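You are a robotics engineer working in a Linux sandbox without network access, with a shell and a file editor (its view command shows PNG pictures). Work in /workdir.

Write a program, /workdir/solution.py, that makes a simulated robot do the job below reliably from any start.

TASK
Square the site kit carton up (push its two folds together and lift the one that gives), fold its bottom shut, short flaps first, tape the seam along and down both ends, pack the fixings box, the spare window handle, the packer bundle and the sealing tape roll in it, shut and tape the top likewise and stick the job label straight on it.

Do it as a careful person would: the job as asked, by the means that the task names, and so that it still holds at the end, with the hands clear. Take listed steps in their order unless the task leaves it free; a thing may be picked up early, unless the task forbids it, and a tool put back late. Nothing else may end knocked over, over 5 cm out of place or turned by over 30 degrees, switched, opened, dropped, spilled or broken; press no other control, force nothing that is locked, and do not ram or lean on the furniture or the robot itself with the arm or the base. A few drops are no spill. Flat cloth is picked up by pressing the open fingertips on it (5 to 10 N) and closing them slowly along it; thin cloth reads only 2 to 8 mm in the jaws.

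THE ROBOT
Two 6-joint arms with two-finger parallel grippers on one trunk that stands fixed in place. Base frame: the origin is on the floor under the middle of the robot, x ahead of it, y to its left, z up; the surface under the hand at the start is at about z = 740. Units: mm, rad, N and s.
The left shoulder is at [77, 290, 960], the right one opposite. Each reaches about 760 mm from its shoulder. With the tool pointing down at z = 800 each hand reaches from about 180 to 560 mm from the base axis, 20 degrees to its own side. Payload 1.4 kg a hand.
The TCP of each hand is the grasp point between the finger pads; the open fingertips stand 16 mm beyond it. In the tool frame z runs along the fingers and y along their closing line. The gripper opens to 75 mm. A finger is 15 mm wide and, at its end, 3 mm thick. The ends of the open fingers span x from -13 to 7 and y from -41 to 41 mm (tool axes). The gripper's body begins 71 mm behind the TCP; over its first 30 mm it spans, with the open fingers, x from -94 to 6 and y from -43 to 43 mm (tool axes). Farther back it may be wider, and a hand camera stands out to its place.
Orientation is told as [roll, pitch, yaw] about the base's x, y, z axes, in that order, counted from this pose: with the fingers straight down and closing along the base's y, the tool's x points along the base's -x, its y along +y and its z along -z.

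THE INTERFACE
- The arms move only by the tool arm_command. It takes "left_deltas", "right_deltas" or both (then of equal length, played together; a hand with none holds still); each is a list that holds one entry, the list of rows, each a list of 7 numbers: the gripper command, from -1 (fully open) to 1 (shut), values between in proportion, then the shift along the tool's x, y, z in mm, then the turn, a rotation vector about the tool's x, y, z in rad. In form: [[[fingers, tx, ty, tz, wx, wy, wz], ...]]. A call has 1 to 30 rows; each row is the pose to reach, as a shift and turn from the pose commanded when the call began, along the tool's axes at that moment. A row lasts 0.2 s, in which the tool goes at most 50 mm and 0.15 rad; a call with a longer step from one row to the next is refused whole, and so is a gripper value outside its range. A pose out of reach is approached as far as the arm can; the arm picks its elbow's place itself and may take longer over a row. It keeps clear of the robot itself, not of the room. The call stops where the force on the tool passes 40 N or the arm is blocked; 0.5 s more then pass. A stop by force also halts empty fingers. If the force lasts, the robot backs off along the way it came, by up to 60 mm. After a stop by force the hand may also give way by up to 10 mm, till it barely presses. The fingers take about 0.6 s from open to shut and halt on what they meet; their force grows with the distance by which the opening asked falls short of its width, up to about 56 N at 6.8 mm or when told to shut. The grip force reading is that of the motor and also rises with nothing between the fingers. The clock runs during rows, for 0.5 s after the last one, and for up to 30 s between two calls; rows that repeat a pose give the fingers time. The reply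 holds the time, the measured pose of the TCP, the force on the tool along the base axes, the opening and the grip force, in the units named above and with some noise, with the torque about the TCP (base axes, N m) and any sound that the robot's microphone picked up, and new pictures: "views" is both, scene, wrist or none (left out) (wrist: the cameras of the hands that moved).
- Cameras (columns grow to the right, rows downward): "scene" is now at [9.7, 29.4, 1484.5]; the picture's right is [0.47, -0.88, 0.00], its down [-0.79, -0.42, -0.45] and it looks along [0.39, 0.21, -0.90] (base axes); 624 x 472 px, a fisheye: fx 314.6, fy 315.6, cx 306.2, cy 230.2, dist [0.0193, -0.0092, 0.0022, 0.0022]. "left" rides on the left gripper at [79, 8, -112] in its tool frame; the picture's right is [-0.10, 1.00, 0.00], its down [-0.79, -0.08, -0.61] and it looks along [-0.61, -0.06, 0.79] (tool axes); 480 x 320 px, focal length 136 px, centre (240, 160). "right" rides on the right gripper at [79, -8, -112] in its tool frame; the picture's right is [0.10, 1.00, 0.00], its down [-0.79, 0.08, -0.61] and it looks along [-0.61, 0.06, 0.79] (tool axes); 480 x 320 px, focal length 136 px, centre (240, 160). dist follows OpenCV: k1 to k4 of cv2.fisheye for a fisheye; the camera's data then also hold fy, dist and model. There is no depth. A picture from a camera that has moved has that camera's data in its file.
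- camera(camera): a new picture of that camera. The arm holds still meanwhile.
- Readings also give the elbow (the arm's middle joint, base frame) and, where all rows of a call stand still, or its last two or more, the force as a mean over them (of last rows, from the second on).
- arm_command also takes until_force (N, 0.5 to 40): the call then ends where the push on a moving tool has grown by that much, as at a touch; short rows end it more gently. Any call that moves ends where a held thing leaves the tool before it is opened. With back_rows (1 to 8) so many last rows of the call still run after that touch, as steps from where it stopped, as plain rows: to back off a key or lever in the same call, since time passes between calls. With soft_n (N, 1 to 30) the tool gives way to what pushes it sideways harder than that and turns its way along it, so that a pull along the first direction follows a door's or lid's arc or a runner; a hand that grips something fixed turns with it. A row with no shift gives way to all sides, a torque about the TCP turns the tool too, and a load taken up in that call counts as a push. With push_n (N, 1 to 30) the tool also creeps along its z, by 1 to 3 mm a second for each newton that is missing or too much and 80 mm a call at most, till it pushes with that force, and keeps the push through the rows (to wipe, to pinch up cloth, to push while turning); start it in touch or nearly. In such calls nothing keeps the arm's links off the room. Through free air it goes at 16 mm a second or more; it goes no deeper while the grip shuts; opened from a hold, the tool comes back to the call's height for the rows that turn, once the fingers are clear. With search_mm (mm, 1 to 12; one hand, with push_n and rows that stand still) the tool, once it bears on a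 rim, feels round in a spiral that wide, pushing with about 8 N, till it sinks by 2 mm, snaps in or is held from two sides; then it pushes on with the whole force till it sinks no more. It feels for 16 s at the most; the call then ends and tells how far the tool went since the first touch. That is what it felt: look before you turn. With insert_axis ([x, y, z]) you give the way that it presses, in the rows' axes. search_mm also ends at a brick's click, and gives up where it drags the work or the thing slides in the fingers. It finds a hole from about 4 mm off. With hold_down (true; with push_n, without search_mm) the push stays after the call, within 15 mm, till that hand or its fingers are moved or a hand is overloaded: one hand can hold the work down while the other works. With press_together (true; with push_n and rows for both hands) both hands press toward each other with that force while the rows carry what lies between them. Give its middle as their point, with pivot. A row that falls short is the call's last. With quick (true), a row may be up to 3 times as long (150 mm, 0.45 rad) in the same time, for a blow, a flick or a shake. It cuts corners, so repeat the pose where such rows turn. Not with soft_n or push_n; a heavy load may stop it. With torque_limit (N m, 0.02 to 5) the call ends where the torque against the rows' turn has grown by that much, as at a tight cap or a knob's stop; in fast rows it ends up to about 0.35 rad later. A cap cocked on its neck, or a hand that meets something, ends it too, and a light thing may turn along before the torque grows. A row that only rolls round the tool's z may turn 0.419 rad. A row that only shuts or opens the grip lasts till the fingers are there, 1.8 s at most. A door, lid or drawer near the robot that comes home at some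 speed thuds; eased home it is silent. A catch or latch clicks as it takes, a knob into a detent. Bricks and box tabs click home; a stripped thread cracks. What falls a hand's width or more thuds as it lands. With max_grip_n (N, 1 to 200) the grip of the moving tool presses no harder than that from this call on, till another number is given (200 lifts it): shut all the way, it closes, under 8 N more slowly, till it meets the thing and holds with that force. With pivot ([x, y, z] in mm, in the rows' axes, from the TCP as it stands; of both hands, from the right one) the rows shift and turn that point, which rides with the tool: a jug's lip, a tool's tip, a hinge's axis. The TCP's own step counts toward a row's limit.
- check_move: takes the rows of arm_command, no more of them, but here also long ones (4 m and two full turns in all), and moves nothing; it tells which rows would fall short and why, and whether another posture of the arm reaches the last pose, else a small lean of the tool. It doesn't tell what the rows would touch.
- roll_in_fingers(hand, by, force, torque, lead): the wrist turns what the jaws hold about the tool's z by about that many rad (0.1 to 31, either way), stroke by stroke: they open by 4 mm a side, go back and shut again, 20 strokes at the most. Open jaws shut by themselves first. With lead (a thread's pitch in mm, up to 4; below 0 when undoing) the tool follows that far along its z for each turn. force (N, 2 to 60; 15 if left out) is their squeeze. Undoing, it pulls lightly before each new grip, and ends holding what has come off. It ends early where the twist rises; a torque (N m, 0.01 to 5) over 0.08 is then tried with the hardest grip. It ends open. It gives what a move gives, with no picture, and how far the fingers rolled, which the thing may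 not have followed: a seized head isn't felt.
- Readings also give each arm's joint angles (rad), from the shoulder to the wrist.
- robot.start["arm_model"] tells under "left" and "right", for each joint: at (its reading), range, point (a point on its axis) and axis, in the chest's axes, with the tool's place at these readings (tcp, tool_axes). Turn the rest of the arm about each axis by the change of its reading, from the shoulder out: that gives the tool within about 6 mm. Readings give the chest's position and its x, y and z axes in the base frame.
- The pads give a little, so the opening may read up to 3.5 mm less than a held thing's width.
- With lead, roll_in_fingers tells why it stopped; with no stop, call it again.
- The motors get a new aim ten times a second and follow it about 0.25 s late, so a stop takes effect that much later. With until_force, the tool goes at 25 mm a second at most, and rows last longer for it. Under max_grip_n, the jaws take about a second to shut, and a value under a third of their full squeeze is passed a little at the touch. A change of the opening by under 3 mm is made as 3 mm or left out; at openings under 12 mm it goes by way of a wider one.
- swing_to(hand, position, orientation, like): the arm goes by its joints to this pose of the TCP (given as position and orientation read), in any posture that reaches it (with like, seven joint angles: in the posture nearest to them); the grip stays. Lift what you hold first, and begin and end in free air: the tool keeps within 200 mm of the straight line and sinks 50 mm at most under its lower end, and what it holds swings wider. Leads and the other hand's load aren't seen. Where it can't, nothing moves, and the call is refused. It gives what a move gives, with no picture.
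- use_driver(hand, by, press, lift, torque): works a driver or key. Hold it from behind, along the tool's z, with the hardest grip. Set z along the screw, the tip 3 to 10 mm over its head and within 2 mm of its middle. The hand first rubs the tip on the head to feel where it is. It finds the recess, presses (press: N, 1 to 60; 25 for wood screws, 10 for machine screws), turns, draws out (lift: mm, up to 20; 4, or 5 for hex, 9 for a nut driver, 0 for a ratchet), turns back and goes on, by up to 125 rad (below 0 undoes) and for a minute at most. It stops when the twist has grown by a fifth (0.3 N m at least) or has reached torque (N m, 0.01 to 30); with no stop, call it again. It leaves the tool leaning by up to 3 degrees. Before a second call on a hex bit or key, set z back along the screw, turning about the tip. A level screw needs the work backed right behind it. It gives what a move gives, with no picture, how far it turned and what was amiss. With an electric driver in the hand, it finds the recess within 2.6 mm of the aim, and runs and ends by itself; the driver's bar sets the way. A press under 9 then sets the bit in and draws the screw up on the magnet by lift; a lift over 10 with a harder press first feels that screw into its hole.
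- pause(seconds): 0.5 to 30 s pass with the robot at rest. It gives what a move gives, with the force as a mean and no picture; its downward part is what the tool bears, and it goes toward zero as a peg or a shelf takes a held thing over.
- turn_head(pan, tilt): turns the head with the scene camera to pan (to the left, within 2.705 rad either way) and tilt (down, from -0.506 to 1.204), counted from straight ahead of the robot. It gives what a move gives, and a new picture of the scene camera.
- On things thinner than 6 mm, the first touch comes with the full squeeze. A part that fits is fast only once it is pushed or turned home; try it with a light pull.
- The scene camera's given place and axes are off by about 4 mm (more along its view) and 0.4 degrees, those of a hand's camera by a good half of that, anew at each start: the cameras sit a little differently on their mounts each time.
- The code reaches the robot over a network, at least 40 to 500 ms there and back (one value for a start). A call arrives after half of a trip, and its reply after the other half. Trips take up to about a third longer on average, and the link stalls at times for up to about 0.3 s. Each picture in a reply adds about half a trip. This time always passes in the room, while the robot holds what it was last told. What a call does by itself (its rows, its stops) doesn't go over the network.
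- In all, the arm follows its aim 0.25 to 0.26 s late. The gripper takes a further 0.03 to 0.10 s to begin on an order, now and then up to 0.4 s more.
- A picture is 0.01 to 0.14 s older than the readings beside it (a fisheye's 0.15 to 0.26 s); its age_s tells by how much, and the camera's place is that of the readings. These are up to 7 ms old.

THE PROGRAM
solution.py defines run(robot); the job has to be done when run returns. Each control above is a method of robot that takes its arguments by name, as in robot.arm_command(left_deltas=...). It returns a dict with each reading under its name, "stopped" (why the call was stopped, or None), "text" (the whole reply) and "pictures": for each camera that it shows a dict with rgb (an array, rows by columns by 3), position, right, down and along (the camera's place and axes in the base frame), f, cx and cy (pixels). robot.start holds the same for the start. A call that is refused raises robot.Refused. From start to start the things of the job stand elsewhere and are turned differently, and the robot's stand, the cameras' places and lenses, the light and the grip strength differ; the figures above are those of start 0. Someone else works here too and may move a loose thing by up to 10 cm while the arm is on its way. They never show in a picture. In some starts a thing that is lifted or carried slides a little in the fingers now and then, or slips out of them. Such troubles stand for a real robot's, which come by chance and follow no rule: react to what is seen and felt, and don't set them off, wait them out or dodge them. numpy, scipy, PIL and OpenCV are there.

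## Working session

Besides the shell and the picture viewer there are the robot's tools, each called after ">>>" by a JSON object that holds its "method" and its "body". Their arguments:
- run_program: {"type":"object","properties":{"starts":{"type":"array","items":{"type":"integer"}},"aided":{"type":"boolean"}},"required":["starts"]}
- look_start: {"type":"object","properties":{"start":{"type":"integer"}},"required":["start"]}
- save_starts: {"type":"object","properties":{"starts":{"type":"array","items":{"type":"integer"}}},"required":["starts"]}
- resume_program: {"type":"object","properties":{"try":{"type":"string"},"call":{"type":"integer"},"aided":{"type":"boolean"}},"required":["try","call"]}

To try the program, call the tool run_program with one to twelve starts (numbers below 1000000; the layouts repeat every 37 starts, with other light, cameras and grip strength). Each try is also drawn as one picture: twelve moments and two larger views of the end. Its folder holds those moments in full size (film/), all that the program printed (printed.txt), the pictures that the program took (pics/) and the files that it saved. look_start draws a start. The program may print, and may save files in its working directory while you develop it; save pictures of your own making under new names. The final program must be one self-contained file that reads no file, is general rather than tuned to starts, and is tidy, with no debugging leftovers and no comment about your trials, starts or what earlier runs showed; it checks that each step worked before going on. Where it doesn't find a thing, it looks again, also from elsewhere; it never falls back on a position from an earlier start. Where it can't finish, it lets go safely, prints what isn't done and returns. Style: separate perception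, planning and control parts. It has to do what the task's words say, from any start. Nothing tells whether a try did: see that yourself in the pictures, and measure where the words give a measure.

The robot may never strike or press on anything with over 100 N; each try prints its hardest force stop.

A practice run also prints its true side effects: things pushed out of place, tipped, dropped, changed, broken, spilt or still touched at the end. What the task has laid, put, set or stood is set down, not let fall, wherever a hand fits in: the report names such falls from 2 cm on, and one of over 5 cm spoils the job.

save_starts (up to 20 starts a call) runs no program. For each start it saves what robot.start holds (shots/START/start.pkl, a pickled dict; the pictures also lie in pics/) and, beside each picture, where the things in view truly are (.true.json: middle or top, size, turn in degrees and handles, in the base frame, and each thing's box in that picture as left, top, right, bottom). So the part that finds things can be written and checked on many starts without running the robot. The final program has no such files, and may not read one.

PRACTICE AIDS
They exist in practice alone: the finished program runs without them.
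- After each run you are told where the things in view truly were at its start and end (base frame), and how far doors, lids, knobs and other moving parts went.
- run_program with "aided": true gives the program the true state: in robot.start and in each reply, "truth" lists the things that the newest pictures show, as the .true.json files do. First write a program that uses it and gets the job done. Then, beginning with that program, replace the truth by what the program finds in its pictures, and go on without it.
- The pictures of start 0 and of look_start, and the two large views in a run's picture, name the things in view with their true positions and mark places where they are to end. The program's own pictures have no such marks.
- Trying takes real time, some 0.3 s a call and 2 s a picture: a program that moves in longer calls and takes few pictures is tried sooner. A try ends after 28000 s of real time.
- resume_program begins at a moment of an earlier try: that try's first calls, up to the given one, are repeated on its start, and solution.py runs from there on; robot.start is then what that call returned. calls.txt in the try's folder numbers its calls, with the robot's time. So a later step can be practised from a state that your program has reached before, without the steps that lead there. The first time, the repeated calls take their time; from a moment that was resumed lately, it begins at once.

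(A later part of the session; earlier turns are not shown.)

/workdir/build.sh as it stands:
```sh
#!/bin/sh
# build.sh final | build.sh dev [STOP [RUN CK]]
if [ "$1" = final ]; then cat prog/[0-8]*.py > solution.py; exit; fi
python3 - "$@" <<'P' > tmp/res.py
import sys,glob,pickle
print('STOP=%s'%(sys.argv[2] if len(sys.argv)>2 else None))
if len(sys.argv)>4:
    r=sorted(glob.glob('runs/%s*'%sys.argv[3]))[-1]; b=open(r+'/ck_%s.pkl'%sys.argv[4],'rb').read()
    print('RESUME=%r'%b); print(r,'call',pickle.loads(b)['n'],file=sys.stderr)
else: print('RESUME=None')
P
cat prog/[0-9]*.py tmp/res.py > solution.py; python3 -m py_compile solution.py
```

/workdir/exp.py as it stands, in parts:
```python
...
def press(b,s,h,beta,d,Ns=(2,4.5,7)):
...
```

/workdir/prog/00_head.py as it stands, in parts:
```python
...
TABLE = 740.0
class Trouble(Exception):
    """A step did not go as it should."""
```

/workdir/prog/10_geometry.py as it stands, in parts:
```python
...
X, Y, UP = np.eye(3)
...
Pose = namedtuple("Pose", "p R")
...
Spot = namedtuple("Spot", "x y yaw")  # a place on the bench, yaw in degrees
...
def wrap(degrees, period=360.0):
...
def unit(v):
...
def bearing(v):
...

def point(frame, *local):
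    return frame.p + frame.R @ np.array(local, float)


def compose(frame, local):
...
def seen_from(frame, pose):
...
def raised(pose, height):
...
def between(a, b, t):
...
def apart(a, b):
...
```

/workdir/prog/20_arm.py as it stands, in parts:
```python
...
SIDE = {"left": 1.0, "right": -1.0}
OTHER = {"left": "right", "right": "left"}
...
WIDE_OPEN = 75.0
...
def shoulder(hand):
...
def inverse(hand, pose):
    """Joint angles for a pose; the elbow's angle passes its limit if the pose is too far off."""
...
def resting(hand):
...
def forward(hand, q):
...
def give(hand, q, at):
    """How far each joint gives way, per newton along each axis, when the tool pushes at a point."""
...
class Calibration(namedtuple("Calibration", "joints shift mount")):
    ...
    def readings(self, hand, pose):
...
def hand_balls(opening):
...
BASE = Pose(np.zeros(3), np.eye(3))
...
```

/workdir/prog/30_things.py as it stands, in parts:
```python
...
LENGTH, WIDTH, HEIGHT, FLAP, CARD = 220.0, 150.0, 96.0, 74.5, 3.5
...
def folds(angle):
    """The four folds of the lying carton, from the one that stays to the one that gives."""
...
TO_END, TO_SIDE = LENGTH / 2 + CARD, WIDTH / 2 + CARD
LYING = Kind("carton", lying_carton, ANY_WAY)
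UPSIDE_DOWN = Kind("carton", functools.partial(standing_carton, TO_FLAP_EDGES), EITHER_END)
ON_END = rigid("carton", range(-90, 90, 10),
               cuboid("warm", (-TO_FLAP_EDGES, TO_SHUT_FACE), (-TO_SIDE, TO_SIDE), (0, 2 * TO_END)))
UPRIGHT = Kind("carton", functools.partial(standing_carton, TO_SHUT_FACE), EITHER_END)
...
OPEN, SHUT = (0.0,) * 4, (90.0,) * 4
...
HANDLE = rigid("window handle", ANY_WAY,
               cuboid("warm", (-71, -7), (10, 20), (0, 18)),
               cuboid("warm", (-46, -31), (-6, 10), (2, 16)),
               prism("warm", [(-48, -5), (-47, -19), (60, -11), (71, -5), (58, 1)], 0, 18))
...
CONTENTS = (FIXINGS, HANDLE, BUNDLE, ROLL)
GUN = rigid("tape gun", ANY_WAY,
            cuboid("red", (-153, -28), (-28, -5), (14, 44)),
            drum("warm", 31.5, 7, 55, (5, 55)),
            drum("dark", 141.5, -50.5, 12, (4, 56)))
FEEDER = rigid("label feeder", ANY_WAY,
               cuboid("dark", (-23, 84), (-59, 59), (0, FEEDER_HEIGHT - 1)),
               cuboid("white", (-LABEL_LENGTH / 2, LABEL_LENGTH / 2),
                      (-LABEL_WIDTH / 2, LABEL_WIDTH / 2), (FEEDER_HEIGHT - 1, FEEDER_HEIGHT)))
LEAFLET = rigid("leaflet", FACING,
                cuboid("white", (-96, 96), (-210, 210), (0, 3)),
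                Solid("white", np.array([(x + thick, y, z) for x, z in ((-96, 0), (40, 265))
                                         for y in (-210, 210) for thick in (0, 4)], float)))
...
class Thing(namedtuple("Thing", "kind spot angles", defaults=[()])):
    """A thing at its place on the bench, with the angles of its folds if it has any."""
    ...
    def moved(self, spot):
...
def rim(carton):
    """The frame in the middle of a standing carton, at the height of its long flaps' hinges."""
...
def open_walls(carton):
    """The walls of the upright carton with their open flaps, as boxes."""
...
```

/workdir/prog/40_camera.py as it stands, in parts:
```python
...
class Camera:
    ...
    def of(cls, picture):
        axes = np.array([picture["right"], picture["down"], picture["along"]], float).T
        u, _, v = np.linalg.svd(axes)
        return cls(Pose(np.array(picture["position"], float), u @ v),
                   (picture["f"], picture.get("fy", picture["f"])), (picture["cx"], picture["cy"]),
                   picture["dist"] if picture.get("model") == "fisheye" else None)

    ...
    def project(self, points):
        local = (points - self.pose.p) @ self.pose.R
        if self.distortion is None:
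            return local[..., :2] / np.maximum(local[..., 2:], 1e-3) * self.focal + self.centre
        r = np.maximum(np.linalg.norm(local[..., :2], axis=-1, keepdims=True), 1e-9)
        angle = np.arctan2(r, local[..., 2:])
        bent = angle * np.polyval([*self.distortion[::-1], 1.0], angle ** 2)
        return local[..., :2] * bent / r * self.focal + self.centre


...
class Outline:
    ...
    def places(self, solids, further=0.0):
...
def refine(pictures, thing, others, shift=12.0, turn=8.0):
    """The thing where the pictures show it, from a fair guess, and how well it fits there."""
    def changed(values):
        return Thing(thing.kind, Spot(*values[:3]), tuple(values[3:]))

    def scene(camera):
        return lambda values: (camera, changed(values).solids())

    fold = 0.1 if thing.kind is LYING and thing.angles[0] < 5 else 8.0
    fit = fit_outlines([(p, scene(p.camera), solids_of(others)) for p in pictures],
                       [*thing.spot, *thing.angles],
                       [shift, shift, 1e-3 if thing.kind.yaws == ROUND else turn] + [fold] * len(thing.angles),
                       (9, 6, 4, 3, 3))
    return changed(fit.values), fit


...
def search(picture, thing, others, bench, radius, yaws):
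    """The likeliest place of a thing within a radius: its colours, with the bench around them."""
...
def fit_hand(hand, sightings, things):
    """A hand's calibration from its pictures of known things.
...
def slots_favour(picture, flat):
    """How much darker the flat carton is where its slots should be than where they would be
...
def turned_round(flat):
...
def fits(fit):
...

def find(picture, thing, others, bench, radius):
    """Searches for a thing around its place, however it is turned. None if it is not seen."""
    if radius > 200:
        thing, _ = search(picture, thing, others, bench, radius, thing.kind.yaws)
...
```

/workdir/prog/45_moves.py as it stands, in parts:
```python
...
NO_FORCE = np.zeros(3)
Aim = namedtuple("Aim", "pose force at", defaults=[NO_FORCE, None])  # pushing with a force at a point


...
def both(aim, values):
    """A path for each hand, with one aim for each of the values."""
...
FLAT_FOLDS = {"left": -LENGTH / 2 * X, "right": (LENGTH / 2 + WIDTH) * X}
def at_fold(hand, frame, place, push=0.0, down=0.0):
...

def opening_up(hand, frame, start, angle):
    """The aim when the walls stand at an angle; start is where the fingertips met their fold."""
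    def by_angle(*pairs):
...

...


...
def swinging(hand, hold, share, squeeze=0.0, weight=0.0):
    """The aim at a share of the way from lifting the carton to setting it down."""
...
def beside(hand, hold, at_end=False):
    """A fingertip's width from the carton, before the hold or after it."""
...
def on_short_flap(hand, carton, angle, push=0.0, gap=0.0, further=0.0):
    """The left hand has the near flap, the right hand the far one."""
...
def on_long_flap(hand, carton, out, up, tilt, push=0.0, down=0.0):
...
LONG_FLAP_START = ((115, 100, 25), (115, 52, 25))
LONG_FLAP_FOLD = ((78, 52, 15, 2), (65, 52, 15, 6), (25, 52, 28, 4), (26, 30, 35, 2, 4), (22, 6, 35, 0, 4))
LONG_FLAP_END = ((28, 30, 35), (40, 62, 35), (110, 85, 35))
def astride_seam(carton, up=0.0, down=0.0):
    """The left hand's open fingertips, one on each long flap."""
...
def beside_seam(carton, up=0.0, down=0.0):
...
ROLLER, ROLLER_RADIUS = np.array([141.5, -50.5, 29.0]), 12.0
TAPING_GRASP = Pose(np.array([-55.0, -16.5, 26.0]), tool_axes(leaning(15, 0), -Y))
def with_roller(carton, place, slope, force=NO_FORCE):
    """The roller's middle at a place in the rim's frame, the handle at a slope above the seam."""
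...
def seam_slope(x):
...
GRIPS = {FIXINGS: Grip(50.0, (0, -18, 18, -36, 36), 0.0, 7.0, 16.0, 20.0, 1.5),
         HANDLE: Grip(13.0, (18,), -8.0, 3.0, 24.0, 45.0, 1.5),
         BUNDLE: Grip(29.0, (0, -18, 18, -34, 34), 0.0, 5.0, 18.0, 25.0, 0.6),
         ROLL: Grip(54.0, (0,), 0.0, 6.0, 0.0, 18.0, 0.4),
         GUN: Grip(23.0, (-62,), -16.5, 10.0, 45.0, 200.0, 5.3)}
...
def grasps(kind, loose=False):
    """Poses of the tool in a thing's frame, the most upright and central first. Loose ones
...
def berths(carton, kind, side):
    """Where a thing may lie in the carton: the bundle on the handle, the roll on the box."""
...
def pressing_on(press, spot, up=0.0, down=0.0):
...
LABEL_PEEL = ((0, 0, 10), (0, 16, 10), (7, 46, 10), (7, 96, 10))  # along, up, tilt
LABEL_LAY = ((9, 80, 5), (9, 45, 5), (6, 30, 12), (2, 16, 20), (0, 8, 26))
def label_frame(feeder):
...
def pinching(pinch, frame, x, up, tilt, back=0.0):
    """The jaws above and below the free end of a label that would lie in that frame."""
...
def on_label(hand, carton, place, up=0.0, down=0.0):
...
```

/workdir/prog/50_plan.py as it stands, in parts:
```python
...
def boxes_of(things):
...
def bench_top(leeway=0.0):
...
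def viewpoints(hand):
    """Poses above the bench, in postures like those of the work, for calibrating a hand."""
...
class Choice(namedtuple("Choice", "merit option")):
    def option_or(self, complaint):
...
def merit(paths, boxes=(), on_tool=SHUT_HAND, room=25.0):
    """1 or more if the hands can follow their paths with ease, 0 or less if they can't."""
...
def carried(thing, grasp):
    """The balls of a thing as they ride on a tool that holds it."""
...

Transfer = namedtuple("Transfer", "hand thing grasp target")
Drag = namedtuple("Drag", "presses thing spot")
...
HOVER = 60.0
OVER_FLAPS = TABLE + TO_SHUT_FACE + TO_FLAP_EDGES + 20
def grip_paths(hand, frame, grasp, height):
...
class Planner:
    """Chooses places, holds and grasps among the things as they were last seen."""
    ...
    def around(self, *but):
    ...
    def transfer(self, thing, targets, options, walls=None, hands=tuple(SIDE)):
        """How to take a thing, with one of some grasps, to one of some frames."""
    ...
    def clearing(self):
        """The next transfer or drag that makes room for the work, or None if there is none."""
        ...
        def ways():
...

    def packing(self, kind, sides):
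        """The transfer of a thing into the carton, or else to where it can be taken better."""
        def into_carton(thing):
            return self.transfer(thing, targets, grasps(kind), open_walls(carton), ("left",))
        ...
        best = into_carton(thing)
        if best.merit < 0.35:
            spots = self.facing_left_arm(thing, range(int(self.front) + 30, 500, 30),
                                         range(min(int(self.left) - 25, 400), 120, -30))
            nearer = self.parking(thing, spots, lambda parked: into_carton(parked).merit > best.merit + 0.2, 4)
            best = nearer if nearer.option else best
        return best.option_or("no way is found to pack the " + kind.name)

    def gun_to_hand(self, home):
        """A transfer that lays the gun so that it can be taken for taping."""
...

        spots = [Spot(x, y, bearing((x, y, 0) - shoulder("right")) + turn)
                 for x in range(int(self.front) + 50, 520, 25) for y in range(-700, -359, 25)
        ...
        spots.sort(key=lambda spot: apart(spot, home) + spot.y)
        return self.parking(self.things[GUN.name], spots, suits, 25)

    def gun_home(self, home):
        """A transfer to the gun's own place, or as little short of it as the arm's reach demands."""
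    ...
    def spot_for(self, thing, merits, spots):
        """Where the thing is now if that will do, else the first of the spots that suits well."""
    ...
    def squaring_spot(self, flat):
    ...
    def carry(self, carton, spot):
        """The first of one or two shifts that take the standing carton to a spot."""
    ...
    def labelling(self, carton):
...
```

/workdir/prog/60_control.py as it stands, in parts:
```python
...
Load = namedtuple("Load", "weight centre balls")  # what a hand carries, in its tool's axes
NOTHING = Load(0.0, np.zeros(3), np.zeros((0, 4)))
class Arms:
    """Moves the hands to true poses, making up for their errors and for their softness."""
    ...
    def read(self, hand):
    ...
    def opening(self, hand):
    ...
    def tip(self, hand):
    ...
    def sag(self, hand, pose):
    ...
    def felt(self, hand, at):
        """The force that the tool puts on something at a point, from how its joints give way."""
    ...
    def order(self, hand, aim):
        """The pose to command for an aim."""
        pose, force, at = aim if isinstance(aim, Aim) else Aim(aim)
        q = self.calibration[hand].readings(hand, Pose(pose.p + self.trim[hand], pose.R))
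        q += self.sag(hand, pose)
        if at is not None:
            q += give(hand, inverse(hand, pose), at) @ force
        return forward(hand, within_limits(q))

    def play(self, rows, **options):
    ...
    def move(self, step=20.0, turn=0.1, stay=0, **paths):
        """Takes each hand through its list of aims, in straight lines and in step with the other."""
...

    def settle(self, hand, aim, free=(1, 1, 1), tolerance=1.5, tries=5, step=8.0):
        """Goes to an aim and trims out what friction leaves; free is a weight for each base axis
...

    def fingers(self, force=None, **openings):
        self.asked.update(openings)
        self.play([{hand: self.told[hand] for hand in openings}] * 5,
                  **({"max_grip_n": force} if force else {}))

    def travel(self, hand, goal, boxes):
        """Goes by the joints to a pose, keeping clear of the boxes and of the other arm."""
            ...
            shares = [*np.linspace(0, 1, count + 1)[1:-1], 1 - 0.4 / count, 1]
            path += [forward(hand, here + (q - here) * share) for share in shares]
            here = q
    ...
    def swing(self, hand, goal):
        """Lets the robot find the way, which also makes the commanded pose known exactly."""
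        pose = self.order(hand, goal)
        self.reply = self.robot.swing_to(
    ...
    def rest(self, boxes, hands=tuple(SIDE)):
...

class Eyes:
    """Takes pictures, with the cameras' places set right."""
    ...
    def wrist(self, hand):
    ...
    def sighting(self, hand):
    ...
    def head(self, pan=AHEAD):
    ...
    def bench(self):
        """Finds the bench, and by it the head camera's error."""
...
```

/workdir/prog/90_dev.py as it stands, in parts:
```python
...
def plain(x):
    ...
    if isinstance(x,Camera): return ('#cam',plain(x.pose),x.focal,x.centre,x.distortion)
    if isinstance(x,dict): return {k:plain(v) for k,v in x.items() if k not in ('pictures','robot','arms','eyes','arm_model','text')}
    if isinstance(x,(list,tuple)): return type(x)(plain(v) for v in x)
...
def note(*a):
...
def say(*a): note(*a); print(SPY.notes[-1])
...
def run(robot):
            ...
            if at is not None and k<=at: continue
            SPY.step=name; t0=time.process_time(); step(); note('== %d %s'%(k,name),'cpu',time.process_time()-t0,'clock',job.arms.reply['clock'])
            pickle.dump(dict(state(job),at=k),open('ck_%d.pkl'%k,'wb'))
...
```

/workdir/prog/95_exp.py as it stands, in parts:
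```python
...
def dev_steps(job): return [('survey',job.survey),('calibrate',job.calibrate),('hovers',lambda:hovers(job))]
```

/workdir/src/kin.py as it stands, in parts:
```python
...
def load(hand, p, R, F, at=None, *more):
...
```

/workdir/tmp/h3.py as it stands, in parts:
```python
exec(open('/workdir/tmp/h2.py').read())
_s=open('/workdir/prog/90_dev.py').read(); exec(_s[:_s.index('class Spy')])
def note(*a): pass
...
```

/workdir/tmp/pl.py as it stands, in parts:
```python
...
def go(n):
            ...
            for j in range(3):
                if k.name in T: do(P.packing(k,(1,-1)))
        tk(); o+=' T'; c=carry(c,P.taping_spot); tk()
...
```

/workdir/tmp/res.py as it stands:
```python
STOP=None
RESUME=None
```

```bash
cd /workdir; python3 - <<'E'
s=open('prog/60_control.py').read()
a=s.index('    def settle('); b=s.index('    def fingers(')
s=s[:a]+'''    def reached(self, hand, aim):
        """Where the point of the tool is that the aim is about."""
        return point(self.pose(hand), *aim.pose.R.T @ (aim.point - aim.pose.p))

    def settle(self, hand, aim, tries=4, tolerance=1.5, against=None, step=6.0):
        """Goes to an aim and trims out what friction leaves, but not along the way it pushes."""
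        against = unit(aim.force) if aim.force.any() else against
        for _ in range(tries):
            self.move(step, 0.05, 1, **{hand: [aim]})
            miss = aim.point - self.reached(hand, aim)
            if against is not None:
                miss -= (miss @ against) * against
            if np.linalg.norm(miss) < tolerance:
                break
            self.trim[hand] = np.clip(self.trim[hand] + np.clip(0.6 * miss, -6, 6), -25, 25)
        return self.reached(hand, aim)

    def feel(self, hand, aim, way, far, step=4.0):
        """Steps from an aim along a way until the tool no longer follows; gives where that is."""
        last, slow = None, 0
        for distance in np.arange(8, far + 16, step):
            here = self.settle(hand, aim.shifted(distance * way), 1, 0.0, way)
            slow = slow + 1 if last is not None and (here - last) @ way < 0.3 * step else 0
            if slow == 2:
                return here
            last = here
        raise Trouble(f"the {hand} hand feels nothing where it should")

    def wait(self, seconds):
        self.reply = self.robot.pause(seconds=seconds)

    def relax(self):
        """Stops pushing."""
        for hand in SIDE:
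            self.trim[hand] = np.zeros(3)
        self.move(8.0, **{hand: [Aim(self.pose(hand))] for hand in SIDE})

'''+s[b:]
s=s.replace('''    def fingers(self, force=None, **openings):
        self.asked.update(openings)
        self.play([{hand: self.told[hand] for hand in openings}] * 5,
                  **({"max_grip_n": force} if force else {}))
''','''    def fingers(self, force=200.0, **openings):
        if any(abs(self.asked[hand] - opening) > 1 for hand, opening in openings.items()):
            self.asked.update(openings)
            self.play([{hand: self.told[hand] for hand in openings}] * 7, max_grip_n=force)
''')
s=s.replace('''        pose, force, at = aim if isinstance(aim, Aim) else Aim(aim)
        q = self.calibration[hand].readings(hand, Pose(pose.p + self.trim[hand], pose.R))
        q += self.sag(hand, pose)
        if at is not None:
            q += give(hand, inverse(hand, pose), at) @ force
''','''        q = self.calibration[hand].readings(hand, Pose(aim.pose.p + self.trim[hand], aim.pose.R))
        q += self.sag(hand, aim.pose) + give(hand, inverse(hand, aim.pose), aim.point) @ aim.force
''').replace("path += [forward(hand, here + (q - here) * share) for share in shares]","path += [Aim(forward(hand, here + (q - here) * share)) for share in shares]").replace("pose = self.order(hand, goal)","pose = self.order(hand, Aim(goal))")
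a=s.index('class Eyes:')
s=s[:a]+s[a:]
open('prog/60_control.py','w').write(s)

s=open('prog/45_moves.py').read()
s=s.replace('''Aim = namedtuple("Aim", "pose force at", defaults=[NO_FORCE, None])  # pushing with a force at a point
''','''

class Aim(namedtuple("Aim", "pose force at", defaults=[NO_FORCE, None])):
    """A pose of the tool in which it pushes with a force at a point, by default at the TCP."""

    @property
    def point(self):
        return self.pose.p if self.at is None else self.at

    def shifted(self, by):
        return Aim(Pose(self.pose.p + by, self.pose.R), self.force, self.point + by)
''')
open('prog/45_moves.py','w').write(s)

s=open('prog/40_camera.py').read()
a=s.index('def find(')
s=s[:a]+'''def find(picture, guesses, others, bench, radius, any_way=False):
    """The guess that the picture bears out best, moved by up to a radius; None if there is none."""
    best, support = None, 0.0 if radius else 0.7
    for thing in guesses:
        yaws = thing.kind.yaws if any_way else thing.spot.yaw + np.arange(-40, 41, 8)
        score = 1.0
        for reach in (radius, 40) if radius > 200 else (radius,) if radius else ():
            thing, score = search(picture, thing, others, bench, reach, yaws)
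        thing, fit = refine([picture], thing, others)
        note('find',thing.kind.name,radius,np.array(thing.spot),np.array(thing.angles),score,fit.support,fit.points)
        if fits(fit) and score > 0.45 and fit.support > support:
            best, support = thing, fit.support
    return best
'''
s=s.replace("                       (9, 6, 4, 3, 3))","                       (9, 6, 4, 3, 3) if pictures[0].camera.distortion else (15, 9, 6, 4, 3))")
s=s.replace("if self.distortion is None:","if not self.distortion:").replace('''picture["dist"] if picture''','''tuple(picture["dist"]) if picture''')
open('prog/40_camera.py','w').write(s)
E
cat > prog/65_skills.py <<'E'
def expect(holds, complaint):
    if not holds:
        raise Trouble(complaint)


class Skills:
    """The motions that touch things. Each begins with the hands at its first aims, in free air."""

    def __init__(self, arms):
        self.arms = arms

    def miss(self, paths):
        """How far the worse hand is from the end of its path."""
        return max(np.linalg.norm(self.arms.reached(hand, path[-1]) - path[-1].point)
                   for hand, path in paths.items())

    def follow(self, paths, step=6.0, stay=0):
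        self.arms.move(step, 0.06, stay, **paths)
        note('follow',{h:(self.arms.reached(h,p[-1])-p[-1].point).round().tolist() for h,p in paths.items()})
        return self.miss(paths)

    def grip(self, hand, thing, grasp):
        arms, grip, pose = self.arms, GRIPS[thing.kind], compose(thing.frame, grasp)
        arms.settle(hand, Aim(raised(pose, 38)), 2, step=10)
        arms.settle(hand, Aim(pose), 3)
        arms.fingers(grip.force, **{hand: 0.0})
        note('grip',thing.kind.name,arms.opening(hand),arms.pose(hand).p-pose.p)
        expect(-6 < arms.opening(hand) - grip.width < 12, f"the {thing.kind.name} is not in the jaws")
        middle = seen_from(grasp, Pose(np.array([15.0 * (thing.kind is GUN), 0, 15]), np.eye(3))).p
        arms.load[hand] = Load(grip.weight, middle, carried(thing, grasp))

    def lift(self, hand, height):
        pose = self.arms.pose(hand)
        self.arms.move(6.0, stay=1, **{hand: [Aim(raised(pose, 15))]})
        self.arms.move(12.0, stay=1, **{hand: [Aim(raised(pose, height))]})

    def set_down(self, hand, kind, pose, height):
        """From a height above the pose; the thing's weight is handed over before the jaws open."""
        arms = self.arms
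        arms.settle(hand, Aim(raised(pose, height)), 3)
        arms.settle(hand, Aim(raised(pose, 12)), 2, step=10)
        arms.load[hand] = arms.load[hand]._replace(weight=0.0)
        arms.settle(hand, Aim(pose, -1.0 * UP), 1, step=4)
        note('set',kind.name,arms.opening(hand),arms.pose(hand).p-pose.p)
        arms.fingers(**{hand: arms.opening(hand) + (8 if height > HOVER else 18)})
        arms.load[hand] = NOTHING
        arms.move(10.0, **{hand: [Aim(raised(pose, height))]})

    def drag(self, drag):
        def paths(spots, up=0.0, down=0.0):
            return {press.hand: [pressing_on(press, spot, up, down) for spot in spots] for press in drag.presses}

        start, down = drag.thing.spot, 7.0 if drag.thing.kind is LYING else 4.0
        self.follow(paths([start], 6))
        self.follow(paths([start], 0, down), stay=1)
        self.follow(paths([between(start, drag.spot, share) for share in np.linspace(0, 1, 9)], 0, down), 8)
        for _ in range(2):
            for hand, (aim,) in paths([drag.spot]).items():
                self.arms.trim[hand] += np.clip(aim.point - self.arms.reached(hand, aim), -15, 15) * (1, 1, 0)
            self.follow(paths([drag.spot], 0, down), stay=1)
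        self.arms.trim = {hand: np.zeros(3) for hand in SIDE}
        self.follow(paths([drag.spot], 0, down))
        self.follow(paths([drag.spot], 40), 10)

    def push_folds_together(self, frame):
        """Gives the places, in the flat carton's frame, where the fingertips meet its folds."""
        def tips():
            return {hand: seen_from(frame, Pose(self.arms.tip(hand), frame.R)).p for hand in SIDE}

        def at(places, out, push, down):
            return {hand: [at_fold(hand, frame, places[hand] - SIDE[hand] * out * X, push, down)] for hand in SIDE}

        self.follow(at({hand: fold + 2 * UP for hand, fold in FLAT_FOLDS.items()}, 18, 0, 3), 8)
        self.follow(at({hand: FLAT_FOLDS[hand] + tip * UP for hand, tip in tips().items()}, -10, 3, 3), 4)
        met = tips()
        note('folds',met)
        expect(abs(met["right"][0] - met["left"][0] - LENGTH - WIDTH - 8) < 22, "the fingertips miss the folds")
        self.follow({hand: [opening_up(hand, frame, met[hand], 0)] for hand in SIDE}, 5)
        return tips()

    def open_up(self, lying):
        """Lifts the fold that gives, and takes it past square because the card springs back."""
        frame, angle = lying.frame, lying.angles[0]
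        starts = self.push_folds_together(frame) if angle < 12 else FLAT_FOLDS
        for first, last in itertools.pairwise([0 if angle < 12 else angle, *(a for a in (60, 100, 143) if a > angle)]):
            self.follow(both(lambda hand, angle: opening_up(hand, frame, starts[hand], angle),
                             np.linspace(first, last, 12)))
        back = [opening_up("right", frame, starts["right"], angle) for angle in (130, 110, 100)]
        self.follow({"right": back[:2] + [Aim(raised(back[2].pose, 55))]}, 10)

    def shift(self, hold, squeeze, weight):
        """Takes the carton between the fingertips and sets it down where the hold ends."""
        def spread():
            return np.linalg.norm(self.arms.tip("left") - self.arms.tip("right")) - 2 * hold.half

        self.follow(both(lambda hand, force: swinging(hand, hold, 0, force), (0, squeeze)), 5, 1)
        note('spread',spread())
        expect(abs(spread()) < 25, "the carton is not between the fingertips")
        for first, last in ((0, 0.3), (0.3, 0.7), (0.7, 1)):
            self.follow(both(lambda hand, share: swinging(hand, hold, share, squeeze, weight),
                             np.linspace(first, last, 7)), 8, 2 * (last > 0.5))
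            note('spread',spread())
        self.follow({hand: [swinging(hand, hold, 1), beside(hand, hold, True)] for hand in SIDE})

    def fold_short_flaps(self, carton):
        """Bends them well past level and keeps them so for a while, so that they stay about level."""
        def paths(angles, push=0.0, gap=0.0):
            return both(lambda hand, angle: on_short_flap(hand, carton, angle, min(push, angle / 15), gap), angles)

        self.follow(paths(np.linspace(min(carton.angles[:2]), 90, 10), 3))
        miss = self.follow(paths(np.linspace(90, 138, 6), 3), stay=1)
        self.arms.wait(30)
        self.follow(paths((120, 100, 70, 45), gap=15), 12)
        expect(miss < 35, "the short flaps do not go down")

    def fold_long_flaps(self, carton):
        """Tells whether they went all the way."""
        def paths(ways):
            return both(lambda hand, way: on_long_flap(hand, carton, *way), ways)

        self.follow(paths(LONG_FLAP_START), 12)
        miss = self.follow(paths(LONG_FLAP_FOLD[:3]), 5)
        if miss < 35:
            miss = self.follow(paths(LONG_FLAP_FOLD[3:]), stay=1)
            self.arms.wait(10)
            self.follow(paths(LONG_FLAP_END), 8)
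        else:
            self.follow(paths((LONG_FLAP_FOLD[0], *LONG_FLAP_START[::-1])), 8)
        return miss < 22

    def hold_shut(self, carton, hold):
        self.follow({"left": [hold(carton, 20, 4), hold(carton, 0, 18)]}, stay=1)
        return self.arms.reached("left", hold(carton))[2] - hold(carton).point[2]

    def press_label(self, hand, carton, place):
        self.follow({hand: [on_label(hand, carton, place, 25)]}, 10, 1)
        self.follow({hand: [on_label(hand, carton, place, 0, 6)]}, stay=2)


class Taping:
    """Runs the gun's roller over a carton. Where its faces are is felt with the gun itself."""

    END, TOP = TO_END + ROLLER_RADIUS, CARD + ROLLER_RADIUS  # where the roller's middle runs
    PRESS = 7.0

    def __init__(self, arms, carton):
        self.arms, self.carton = arms, carton
        self.error = np.zeros(3)

    def aim(self, x, y, z, slope, force=NO_FORCE):
        return with_roller(self.carton, self.error + (x, y, self.TOP + z), slope, force)

    def go(self, x, z, slope, force=NO_FORCE, y=0.0, tries=1):
        aim = self.aim(x, y, z, slope, force)
        here = self.arms.settle("right", aim, tries, 2.0 if tries > 1 else 0.0)
        note('tape',np.array([x,y,z,slope]),force,'miss',rim(self.carton).R.T@(here-aim.point),'F',rim(self.carton).R.T@self.arms.felt('right',here),self.arms.reply.get('heard') or '')

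    def feel(self, x, z, slope, way, y=0.0, gap=20.0):
        """Finds the face that the roller should meet at a place, coming along a way."""
        start, R = np.array([x, y, z]) - gap * way, rim(self.carton).R
        self.go(start[0], start[2], slope, y=start[1], tries=3)
        met = self.arms.feel("right", self.aim(*start, slope), R @ way, gap + 25)
        error = (met - self.aim(x, y, z, slope).point) @ R @ way
        note('felt',way,error)
        self.error += error * way

    def lean(self, x, z, slope, way, forces):
        for force in forces:
            self.go(x, z, slope, force * way)

    def find_carton(self):
        side = -TO_SIDE - ROLLER[2]
        self.feel(80, -40, 85, Y, side, 25)
        self.error -= 2 * Y
        self.go(80, -40, 85, y=side - 20)
        self.go(80, 30, 85, y=side - 20)
        self.feel(85, 0, 85, -UP)
        self.go(85, 15, 85)
        self.go(self.END + 25, 15, 85)
        self.feel(self.END, -60, 88, -X, gap=25)

    def up_the_far_end(self):
        self.lean(self.END, -60, 88, -X, (2, 4.5, self.PRESS))
        for z in (-50, -40, -32, -25, -20):
            self.go(self.END, z, 88, -self.PRESS * X)
        self.lean(self.END, -20, 88, -X, (3, 0))
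        self.go(self.END + 4, 4, 86)
        self.go(self.END - 20, 4, 85, tries=4)
        self.lean(self.END - 20, 0, 85, -UP, (2, 4.5, self.PRESS))
        self.along_the_seam((32, 48))

    def along_the_seam(self, distances=(70, 95, 120, 145, 170, 195, 212, 223, 229)):
        for distance in distances:
            self.go(self.END - distance, 0, seam_slope(self.END - distance), -self.PRESS * UP)

    def down_the_near_end(self):
        x, slope = self.END - 229, seam_slope(-self.END)
        self.error[2] += self.arms.reached("right", self.aim(x, 0, 0, slope))[2] - self.aim(x, 0, 0, slope).point[2]
        self.lean(x, 0, slope, -UP, (3, 0))
        self.go(-self.END - 11, 2, slope)
        self.feel(-self.END, -20, slope, X)
        self.lean(-self.END, -21, slope, X, (1.5, 3, 5, self.PRESS))
        for z in (-30, -40, -50, -60):
            self.go(-self.END, z, slope, self.PRESS * X)

    def cut(self):
        """Tilts the blade into the tape."""
        self.arms.heard = ""
        for slope in range(48, 74, 5):
            self.go(-self.END, -60, slope, 5 * X)
            if "snap" in self.arms.heard:
                break
        self.lean(-self.END, -60, slope, X, (2, 0))
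        self.go(-self.END - 30, -50, 50)
        self.go(-self.END - 30, -50, 50, y=-70)
        return "snap" in self.arms.heard


E
python3 - <<'E'
s=open('/workdir/prog/60_control.py').read()
if not s.endswith('\n\n\n'): s=s.rstrip('\n')+'\n\n\n'
open('/workdir/prog/60_control.py','w').write(s)
E
cat > prog/70_job.py <<'E'
# --------------------------------------------------------------------------------------
# The job
# --------------------------------------------------------------------------------------

Held = namedtuple("Held", "thing grasp")  # the thing as it lay before it was picked up


class Workshop:
    """Keeps track of the things, and handles them: it looks, plans, moves and checks."""

    def __init__(self, robot):
        self.arms = Arms(robot)
        self.eyes = Eyes(robot, self.arms)
        self.skills = Skills(self.arms)
        self.bench = None
        self.things = {}  # what lies or stands on the bench, by name
        self.held = {}  # by hand
        self.maybe = []  # what else the carton may have become
        self.lost = []  # things that have left the hand and are yet to be found

    @property
    def plan(self):
        return Planner(self.bench, self.things)

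    def others(self, *names):
        return [thing for name, thing in self.things.items() if name not in names]

    def boxes(self, *names):
        return boxes_of(self.others(*names)) + bench_top()

    def seek(self, guesses, picture, radii=(0, 130)):
        """Finds a thing: where it was, near there, anywhere on the bench, with the head turned."""
        kind = guesses[0].kind
        others = self.others(kind.name)
        middle = [thing.moved(thing.spot._replace(x=self.bench.spot.x - 80, y=self.bench.spot.y))
                  for thing in guesses]
        for radius in radii:
            found = find(picture, guesses, others, self.bench, radius, kind in GRIPS)
            if found:
                return found
        for pan in (None, 0.3, -0.6):
            found = find(picture if pan is None else self.eyes.head(pan), middle, others, self.bench, 660, True)
            if found:
                return found
        raise Trouble(f"the {kind.name} is not seen")

    def survey(self):
        for hand in SIDE:
            self.arms.swing(hand, resting(hand))
        self.bench = self.eyes.bench()
        picture = self.eyes.head()
        for kind in (LYING, GUN, LEAFLET, FEEDER, *CONTENTS):
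            unplaced = Thing(kind, self.bench.spot, (2.0,) if kind is LYING else ())
            self.things[kind.name] = self.seek([unplaced], picture, ())
        if slots_favour(picture, self.things["carton"]) < 0:
            self.things["carton"] = turned_round(self.things["carton"])

    def calibrate(self):
        for hand in SIDE:
            sightings = []
            for pose in viewpoints(hand):
                self.arms.travel(hand, pose, self.boxes())
                sightings.append(self.eyes.sighting(hand))
            self.arms.rest(self.boxes())
            calibration, fit = fit_hand(hand, sightings, [self.bench, *self.others()])
            note('cal',hand,fit.support,fit.points,fit.values[:6]*1000,fit.values[6:9])
            expect(fit.support > 0.4, f"the {hand} hand's pictures do not agree with the head's")
            self.arms.calibration[hand] = calibration

    def look(self, name="carton"):
        """Finds one thing for sure and the others as far as they show, with the arms out of sight."""
        self.arms.rest(self.boxes())
        picture = self.eyes.head()
        self.things["carton"] = self.seek([self.things["carton"], *self.maybe], picture)
        self.maybe = []
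        while self.lost:
            thing = self.lost[-1]
            self.things[thing.kind.name] = self.seek([thing], picture)
            self.lost.pop()
        for thing in self.others("carton", LEAFLET.name):
            others = self.others(thing.kind.name)
            found, fit = refine([picture], thing, others)
            if thing.kind.name == name:
                found = self.seek([thing], picture)
            elif fit.points < 30 or fit.support < 0.6:
                found = fit.points >= 30 and find(picture, [thing], others, self.bench, 130, True)
            self.things[thing.kind.name] = found or thing
        note('look',[(n[:4],np.array(t.spot).round().tolist()) for n,t in self.things.items()])
        return self.things[name]

    def confirm(self, thing, hand=None):
        """The thing as it is seen now that the hands are near; it must not have been moved."""
        for camera in (hand, None) if hand else (None,):
            picture = self.eyes.wrist(camera) if camera else self.eyes.head()
            found, fit = refine([picture], thing, self.others(thing.kind.name))
            note('confirm',thing.kind.name,camera,np.array(found.spot)-thing.spot,np.array(found.angles),fit.support,fit.points)
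            if fits(fit) and apart(found.spot, thing.spot) < 18:
                return found
        expect(fit.points < 20, f"the {thing.kind.name} has been moved")
        return thing

    def approach(self, aims, opening=0.0):
        self.arms.fingers(**dict.fromkeys(aims, opening))
        for hand, aim in aims.items():
            self.arms.travel(hand, aim.pose, self.boxes())

    def pick(self, hand, thing, grasp):
        self.approach({hand: Aim(raised(compose(thing.frame, grasp), HOVER))},
                      min(GRIPS[thing.kind].width + 24, WIDE_OPEN))
        thing = self.confirm(thing, hand)
        self.skills.grip(hand, thing, grasp)
        self.held[hand] = Held(self.things.pop(thing.kind.name).moved(thing.spot), grasp)
        self.skills.lift(hand, HOVER)
        expect(self.holds(hand), f"the {thing.kind.name} has slipped")

    def holds(self, hand):
        return self.arms.opening(hand) > GRIPS[self.held[hand].thing.kind].width - 7

    def put(self, hand, target):
        thing, grasp = self.held[hand]
        pose = compose(target, grasp)
        self.arms.travel(hand, raised(pose, 45), self.boxes())
        self.skills.set_down(hand, thing.kind, pose, 45)
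        self.things[thing.kind.name] = thing.moved(spot_of(target))
        del self.held[hand]

    def move_thing(self, way):
        """Carries out a transfer or a drag."""
        if isinstance(way, Transfer):
            self.pick(way.hand, way.thing, way.grasp)
            self.put(way.hand, way.target)
        else:
            self.approach({press.hand: pressing_on(press, way.thing.spot, 40) for press in way.presses})
            self.confirm(way.thing)
            self.skills.drag(way)
            self.things[way.thing.kind.name] = way.thing.moved(way.spot)

    def shift(self, choice, weight=2.0):
        hold, landed = choice.option_or("no hold is found for the carton")
        note('shift',choice.merit,np.array(landed.spot),hold.pitches)
        carton = self.things["carton"]
        self.approach({hand: beside(hand, hold) for hand in SIDE})
        self.confirm(carton)
        self.things["carton"], self.maybe = landed, [carton]
        self.skills.shift(hold, 6.5 + weight, weight)

    def bring(self, spot_for, weight=2.0):
        """Carries the standing carton until it is where a planner's method wants it."""
        for _ in range(5):
            carton = self.look()
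            spot = spot_for(self.plan, carton)
            if spot == carton.spot:
                return carton
            self.shift(self.plan.carry(carton, spot), weight)
        raise Trouble("the carton does not get to its place")

    def withdraw(self):
        """Stops pushing, puts back what the hands hold, and takes them clear."""
        self.arms.relax()
        for hand in list(self.held):
            if not self.holds(hand):
                thing, grasp = self.held.pop(hand)
                self.arms.load[hand] = NOTHING
                self.lost.append(thing.moved(spot_of(compose(self.arms.pose(hand), seen_from(grasp, BASE)))))
        for hand in SIDE:
            if hand in self.held:
                self.put(hand, self.held[hand].thing.frame)
            elif 3 < self.arms.opening(hand) and self.arms.asked[hand] == 0:
                self.arms.fingers(**{hand: min(self.arms.opening(hand) + 15, WIDE_OPEN)})
        self.arms.rest(self.boxes())


class Job(Workshop):
    """The steps of the job. Each starts from what it sees, so that it can be tried again."""

    def __init__(self, robot):
        super().__init__(robot)
        self.gun_home = None
        self.packed = []
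        self.side = None  # of the carton, for the window handle

    @property
    def weight(self):
        return 2.0 + sum(GRIPS[kind].weight for kind in self.packed)

    def prepare(self):
        self.survey()
        self.calibrate()
        self.gun_home = self.gun_home or self.things[GUN.name].spot

    def make_room(self):
        for _ in range(10):
            self.look()
            way = self.plan.clearing()
            if way is None:
                return
            self.move_thing(way)

    def square(self):
        for _ in range(6):
            lying = self.look()
            if lying.angles[0] > 78:
                return
            spot = self.plan.squaring_spot(lying) if lying.angles[0] < 12 else lying.spot
            if spot != lying.spot:
                self.move_thing(self.plan.drag(lying, spot).option_or("the flat carton can't be dragged"))
                continue
            self.approach({hand: before_fold(hand, lying) for hand in SIDE})
            lying = self.confirm(lying)
            self.things["carton"] = lying._replace(angles=(90.0,))
            self.maybe = [lying._replace(angles=(angle,)) for angle in (2.0, 30.0, 60.0)]
            self.skills.open_up(lying)
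        raise Trouble("the carton does not stay square")

    def turn(self, to, ways):
        """Tips the carton over, by the planner's method for the way it stands, until it is of a kind."""
        for _ in range(len(ways) + 2):
            carton = self.look()
            if carton.kind is to:
                return
            self.shift(ways[carton.kind](self.plan, carton))
        raise Trouble("the carton does not turn over")

    def turn_bottom_up(self):
        self.turn(UPSIDE_DOWN, {LYING: Planner.stand_up})

    def turn_upright(self):
        self.turn(UPRIGHT, {UPSIDE_DOWN: Planner.tip_on_end, ON_END: Planner.tip_upright})

    def fold_short_flaps(self):
        carton = self.look() if self.things["carton"].kind is UPSIDE_DOWN else self.bring(
            Planner.taping_spot, self.weight)
        self.approach({hand: on_short_flap(hand, carton, min(carton.angles[:2]), gap=22) for hand in SIDE})
        carton = self.confirm(carton)
        self.things["carton"] = carton._replace(angles=(85.0, 85.0, *carton.angles[2:]))
        self.maybe = [carton]
        self.skills.fold_short_flaps(carton)

    def fold_long_flaps(self):
        if min(self.look().angles[:2]) < 70:
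            self.fold_short_flaps()
        carton = self.bring(Planner.taping_spot, self.weight)
        self.approach({hand: on_long_flap(hand, carton, *LONG_FLAP_START[0]) for hand in SIDE})
        carton = self.confirm(carton)
        if not self.skills.fold_long_flaps(carton):
            self.things["carton"] = carton._replace(angles=(60.0, 60.0, 10.0, 10.0))
            raise Trouble("the long flaps do not go down")
        self.things["carton"] = carton._replace(angles=(88.0, 88.0, 53.0, 53.0))

    def lay_gun_to_hand(self):
        for _ in range(3):
            gun = self.look(GUN.name)
            if self.plan.to_hand(gun) > 0.5:
                return gun
            self.move_thing(self.plan.gun_to_hand(self.gun_home).option_or("the tape gun is out of reach"))
        raise Trouble("the tape gun can't be laid to hand")

    def tape(self):
        self.lay_gun_to_hand()
        carton = self.bring(Planner.taping_spot, self.weight)
        self.pick("right", self.things[GUN.name], TAPING_GRASP)
        self.approach({"left": astride_seam(carton, 70)}, WIDE_OPEN)
        carton = self.confirm(carton)
        expect(self.skills.hold_shut(carton, astride_seam) < 20, "the flaps do not stay down")
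        taping = Taping(self.arms, carton)
        self.arms.travel("right", taping.aim(80, -140, 20, 85).pose, self.boxes())
        taping.find_carton()
        self.arms.heard = ""
        taping.up_the_far_end()
        self.skills.follow({"left": [astride_seam(carton, 0), astride_seam(carton, 35)]})
        self.arms.fingers(left=0.0)
        self.skills.follow({"left": [beside_seam(carton, 45)]}, 12)
        self.skills.hold_shut(carton, beside_seam)
        taping.along_the_seam()
        taping.down_the_near_end()
        unwound = "rip" in self.arms.heard
        expect(taping.cut() and unwound, "no tape has been laid")
        self.skills.follow({"left": [beside_seam(carton), beside_seam(carton, 50)]})
        self.things["carton"], self.maybe = carton._replace(angles=SHUT), [carton]
        self.arms.rest(self.boxes(), ["left"])
        self.put("right", self.held["right"].thing.frame)
        expect(min(self.look().angles) > 75, "the tape does not hold the flaps")

    def pack(self, kind):
        for _ in range(4):
            carton = self.bring(Planner.packing_spot, self.weight) if not self.packed else self.look()
            self.look(kind.name)
            self.side = self.side or self.plan.handle_side()
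            way = self.plan.packing(kind, self.side)
            if way.target.p[2] == TABLE:
                self.move_thing(way)
                continue
            self.pick(way.hand, way.thing, way.grasp)
            height = OVER_FLAPS - way.target.p[2]
            self.arms.travel(way.hand, raised(compose(way.target, way.grasp), height), self.boxes())
            berth = compose(self.confirm(carton).frame, seen_from(carton.frame, way.target))
            self.skills.set_down(way.hand, kind, compose(berth, way.grasp), height)
            del self.held[way.hand]
            self.packed.append(kind)
            return
        raise Trouble(f"the {kind.name} can't be brought into reach")

    def put_gun_back(self):
        for _ in range(3):
            gun = self.look(GUN.name)
            if apart(gun.spot, self.gun_home) < 32 and abs(wrap(gun.spot.yaw - self.gun_home.yaw)) < 18:
                return
            self.move_thing(self.plan.gun_home(self.gun_home).option_or("the tape gun's place is out of reach"))
        raise Trouble("the tape gun is not back in its place")

    def label(self):
        carton = self.bring(Planner.labelling_spot, self.weight)
        pinch = self.plan.labelling(carton).option_or("the label is out of reach")
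        hand, other, feeder = pinch.hand, OTHER[pinch.hand], self.look(FEEDER.name)
        self.approach({hand: pinching(pinch, label_frame(feeder), *LABEL_PEEL[0], back=50)}, 32.0)
        frame = label_frame(self.confirm(feeder, hand))
        self.arms.settle(hand, pinching(pinch, frame, *LABEL_PEEL[0], back=35), 3)
        self.arms.settle(hand, pinching(pinch, frame, *LABEL_PEEL[0]), 3)
        self.arms.fingers(**{hand: 0.0})
        self.skills.follow({hand: [pinching(pinch, frame, *way) for way in LABEL_PEEL]}, 4)
        self.arms.travel(hand, pinching(pinch, pinch.target, *LABEL_LAY[0]).pose, self.boxes())
        target = compose(self.confirm(carton).frame, seen_from(carton.frame, pinch.target))
        for way in LABEL_LAY:
            self.arms.settle(hand, pinching(pinch, target, *way), 2, step=4)
        self.approach({other: on_label(other, carton, point(target, 35, 0, 0), 50)})
        self.skills.press_label(other, carton, point(target, 35, 0, 0))
        self.arms.fingers(**{hand: 8.0})
        self.skills.follow({hand: [pinching(pinch, target, *LABEL_LAY[-1], back=55)]}, 3)
        self.arms.rest(self.boxes(), [hand])
        for x, last in itertools.pairwise((35, 5, -22, -46, 48)):
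            self.skills.follow({other: [on_label(other, carton, point(target, x, 0, 0), 25)]})
            self.skills.press_label(other, carton, point(target, last, 0, 0))
        self.skills.follow({other: [on_label(other, carton, point(target, last, 0, 0), 50)]})
        self.look()

    def steps(self):
        shutting = (("fold the {} short flaps", self.fold_short_flaps),
                    ("fold the {} long flaps", self.fold_long_flaps), ("tape the {}", self.tape))
        return [("find the things", self.prepare),
                ("make room", self.make_room),
                ("square the carton up", self.square),
                ("turn its bottom up", self.turn_bottom_up),
                *((what.format("bottom"), step) for what, step in shutting),
                ("turn it upright", self.turn_upright),
                *(("pack the " + kind.name, functools.partial(self.pack, kind)) for kind in CONTENTS),
                *((what.format("top"), step) for what, step in shutting),
                ("put the tape gun back", self.put_gun_back),
                ("stick the label on", self.label)]

    def attempt(self, step, tries=4):
        for left in reversed(range(tries)):
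            try:
                return step()
            except Trouble as trouble:
                say('TROUBLE',trouble)
                if not left:
                    raise
                self.withdraw()
E
python3 - <<'E'
s=open('/workdir/prog/10_geometry.py').read()
s=s.replace('''def point(frame''','''def spot_of(frame):
    return Spot(frame.p[0], frame.p[1], bearing(frame.R[:, 0]))


def point(frame''')
open('/workdir/prog/10_geometry.py','w').write(s)
s=open('/workdir/prog/45_moves.py').read()
s=s.replace('''def opening_up(''','''def before_fold(hand, lying):
    angle = lying.angles[0] if hand == "right" and lying.angles[0] >= 12 else 0
    aim = opening_up(hand, lying.frame, FLAT_FOLDS[hand] - 22 * SIDE[hand] * X, angle)
    return Aim(raised(aim.pose, 0 if angle else 50))


def opening_up(''')
open('/workdir/prog/45_moves.py','w').write(s)
s=open('/workdir/prog/50_plan.py').read()
a=s.index('    def gun_to_hand'); b=s.index('        spots = [Spot(x, y, bearing((x, y, 0) - shoulder("right"))')
s=s[:a]+'''    def to_hand(self, gun):
        return merit(grip_paths("right", gun.frame, TAPING_GRASP, HOVER), self.around(GUN.name), hand_balls(47), 10)

    def gun_to_hand(self, home):
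        """A transfer that lays the gun so that it can be taken for taping."""
'''+s[b:]
s=s.replace("spots, suits, 25)","spots, lambda gun: self.to_hand(gun) >= 1.3, 25)")
s=s.replace('''    def packing(self, kind, sides):''','''    def into_carton(self, thing, side):
        carton = self.things["carton"]
        return self.transfer(thing, berths(carton, thing.kind, side), grasps(thing.kind),
                             open_walls(carton), ("left",))

    def handle_side(self):
        return max((1, -1), key=lambda side: self.into_carton(self.things[HANDLE.name], side).merit)

    def packing(self, kind, side):''')
a=s.index('        def into_carton(thing):'); b=s.index('        if best.merit < 0.35:')
s=s[:a]+'''        thing = self.things[kind.name]
        best = self.into_carton(thing, side)
'''+s[b:]
s=s.replace("lambda parked: into_carton(parked).merit > best.merit + 0.2, 4)","lambda parked: self.into_carton(parked, side).merit > best.merit + 0.2, 4)")
open('/workdir/prog/50_plan.py','w').write(s)
s=open('/workdir/prog/90_dev.py').read()
s=s.replace("('pictures','robot','arms','eyes','arm_model','text')","('pictures','robot','arms','eyes','skills','arm_model','text')").replace("t0=time.process_time(); step();","t0=time.process_time(); job.attempt(step,TRIES);")
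open('/workdir/prog/90_dev.py','w').write(s)
open('/workdir/prog/95_exp.py','w').write('TRIES=2\ndef dev_steps(job): return job.steps()\n')
E
sed -i 's/P.packing(k,(1,-1))/P.packing(k,1)/' tmp/pl.py
grep -c . tmp/pl.out; grep -E "FAIL|LEFT|\(0\.[0-4]" tmp/pl.out | sed 's/ t [0-9 ]*$//' | cut -c1-330
```

```text
37
11 fr363 F 516,-266,-66 s(0/0) p(0/0) w(0/0) f(30/0) LEFT fixings box drag 500,-200,-90(2.8 [(45, 1.0), (10, -1.0)]) up 465, -40,-88(1.0) >450, -60,-54(0.8) >450, -20,-24(0.8) t(32/11)462,-625, 36(1.2) end 495, -20,  0(0.9) upr 465, -20,-20(1.0) P FAIL Trouble('no place suits the carton')
15 fr367 F 524,-206,-98 s(0/0) p(0/0) w(15/0) f(30/0) LEFT fixings box drag 500,-200,-90(3.0 [(34, 1.0), (10, -1.0)]) up 465, -40,-88(1.0) >465, -60,-54(0.8) >450, -20,-24(0.8) t(37/22)466,-625, 36(1.5) end 495, -20,  0(0.9) upr 465, -20,-20(1.1) P FAIL Trouble('no place suits the carton')
32 fr315 F 483,-272,-90 s(0/0) f(0/0) w(15/0) pR(48/18) drag 460,-200,-90(3.6 [(45, 1.0), (10, -1.0)]) up 420, -40,-88(1.2) >420, -40,-54(1.2) >420, -40,-24(1.2) t(45/0)414,-675, 28(1.7) end 420,  60,-12(0.5) upr 420,  40,-20(1.2) P >375,  80,-20(0.4) f(9/0) w(15/0) w(9/0) p(9/0) s(0/0) T >435, -40,-19(1.3) t(30/0) L l -60(0.7)
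33 fr365 F 557,-251,-122 s(0/0) f(0/0) w(15/0) p(15/0) drag 500,-200,-90(2.1 [(45, 1.0), (10, -1.0)]) up 465, -40,-88(1.1) >450, -20,-54(0.8) >450, -20,-24(0.8) t(46/11)439,-650, 32(2.4) end 495, -20,-12(0.9) upr 465, -20,-20(1.1) P >420,  80,-20(0.3) f(9/0) w(9/0) p(28/0) s(9/0) T >450, -20,-24(0.8) t(45/0) L l -30(1.1)
```

```bash
cd /workdir; ./build.sh dev 6
```

```text
(no output)
```

>>> {"method": "run_program", "body": {"starts": [3], "aided": true}}

```text
start 3: the program ran to its end; ended at 27 s after 19 calls; force stops 0; side effects: none; picture: runs/053_start3/film.png
truly, at the start (base frame, mm): fixings box middle [391.0, 160.0, 756.0], turned 27.0 degrees; site kit carton inside top [413.0, -34.0, 818.0], turned -91.0 degrees; spare window handle middle [500.0, 365.0, 749.0], turned 68.0 degrees; packer bundle middle [597.0, 163.0, 752.0], turned 154.0 degrees; sealing tape roll middle [398.0, 319.0, 750.0], turned -102.0 degrees; job label middle [707.0, 185.0, 815.0], turned -100.0 degrees; site kit carton front bottom flap middle [369.0, -33.0, 742.0], turned to 0.0 degrees (shut 90.0, open 0.0); site kit carton left bottom flap middle [373.0, 2.0, 748.0], turned to 0.0 degrees (shut 90.0, open 0.0); site kit carton back bottom flap middle [367.0, -183.0, 751.0], turned to 0.0 degrees (shut 90.0, open 0.0); site kit carton left wall middle [456.0, 1.0, 748.0], turned to 2.0 degrees (shut 90.0, open 0.0); site kit carton back wall middle [453.0, -184.0, 751.0], turned to 178.0 degrees (shut 90.0, open 0.0); site kit carton front top flap middle [541.0, -35.0, 742.0], turned to 0.0 degrees (shut 90.0, open 0.0); site kit carton left top flap middle [538.0, 0.0, 748.0], turned to 0.0 degrees (shut 90.0, open 0.0); site kit carton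 back top flap middle [540.0, -185.0, 751.0], turned to 0.0 degrees (shut 90.0, open 0.0)
truly, at the end (base frame, mm): fixings box middle [391.0, 160.0, 756.0], turned 27.0 degrees; site kit carton inside top [413.0, -34.0, 818.0], turned -91.0 degrees; spare window handle middle [500.0, 365.0, 749.0], turned 68.0 degrees; packer bundle middle [597.0, 163.0, 752.0], turned 154.0 degrees; sealing tape roll middle [398.0, 319.0, 750.0], turned -102.0 degrees; job label middle [707.0, 185.0, 815.0], turned -100.0 degrees
truly, parts that move: site kit carton front bottom flap turns from 90 (shut) to 0 (open) degrees: 0 at the start, 0 to 0 on the way, 0 at the end; site kit carton left bottom flap turns from 90 (shut) to 0 (open) degrees: 0 at the start, 0 to 0 on the way, 0 at the end; site kit carton back bottom flap turns from 90 (shut) to 0 (open) degrees: 0 at the start, 0 to 0 on the way, 0 at the end; site kit carton left wall turns from 90 (shut) to 0 (open) degrees: 2 at the start, 2 to 2 on the way, 2 at the end; site kit carton back wall turns from 90 (shut) to 0 (open) degrees: 178 at the start, 178 to 178 on the way, 178 at the end; site kit carton front top flap turns from 90 (shut) to 0 (open) degrees: 0 at the start, 0 to 0 on the way, 0 at the end; site kit carton left top flap turns from 90 (shut) to 0 (open) degrees: 0 at the start, 0 to 0 on the way, 0 at the end; site kit carton back top flap turns from 90 (shut) to 0 (open) degrees: 0 at the start, 0 to 0 on the way, 0 at the end
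#9 TROUBLE the leaflet is not seen
#19 TROUBLE the leaflet is not seen
#19 FAILED in 0 find the things Trouble('the leaflet is not seen')
  File "solution.py", line 2043, in seek
```

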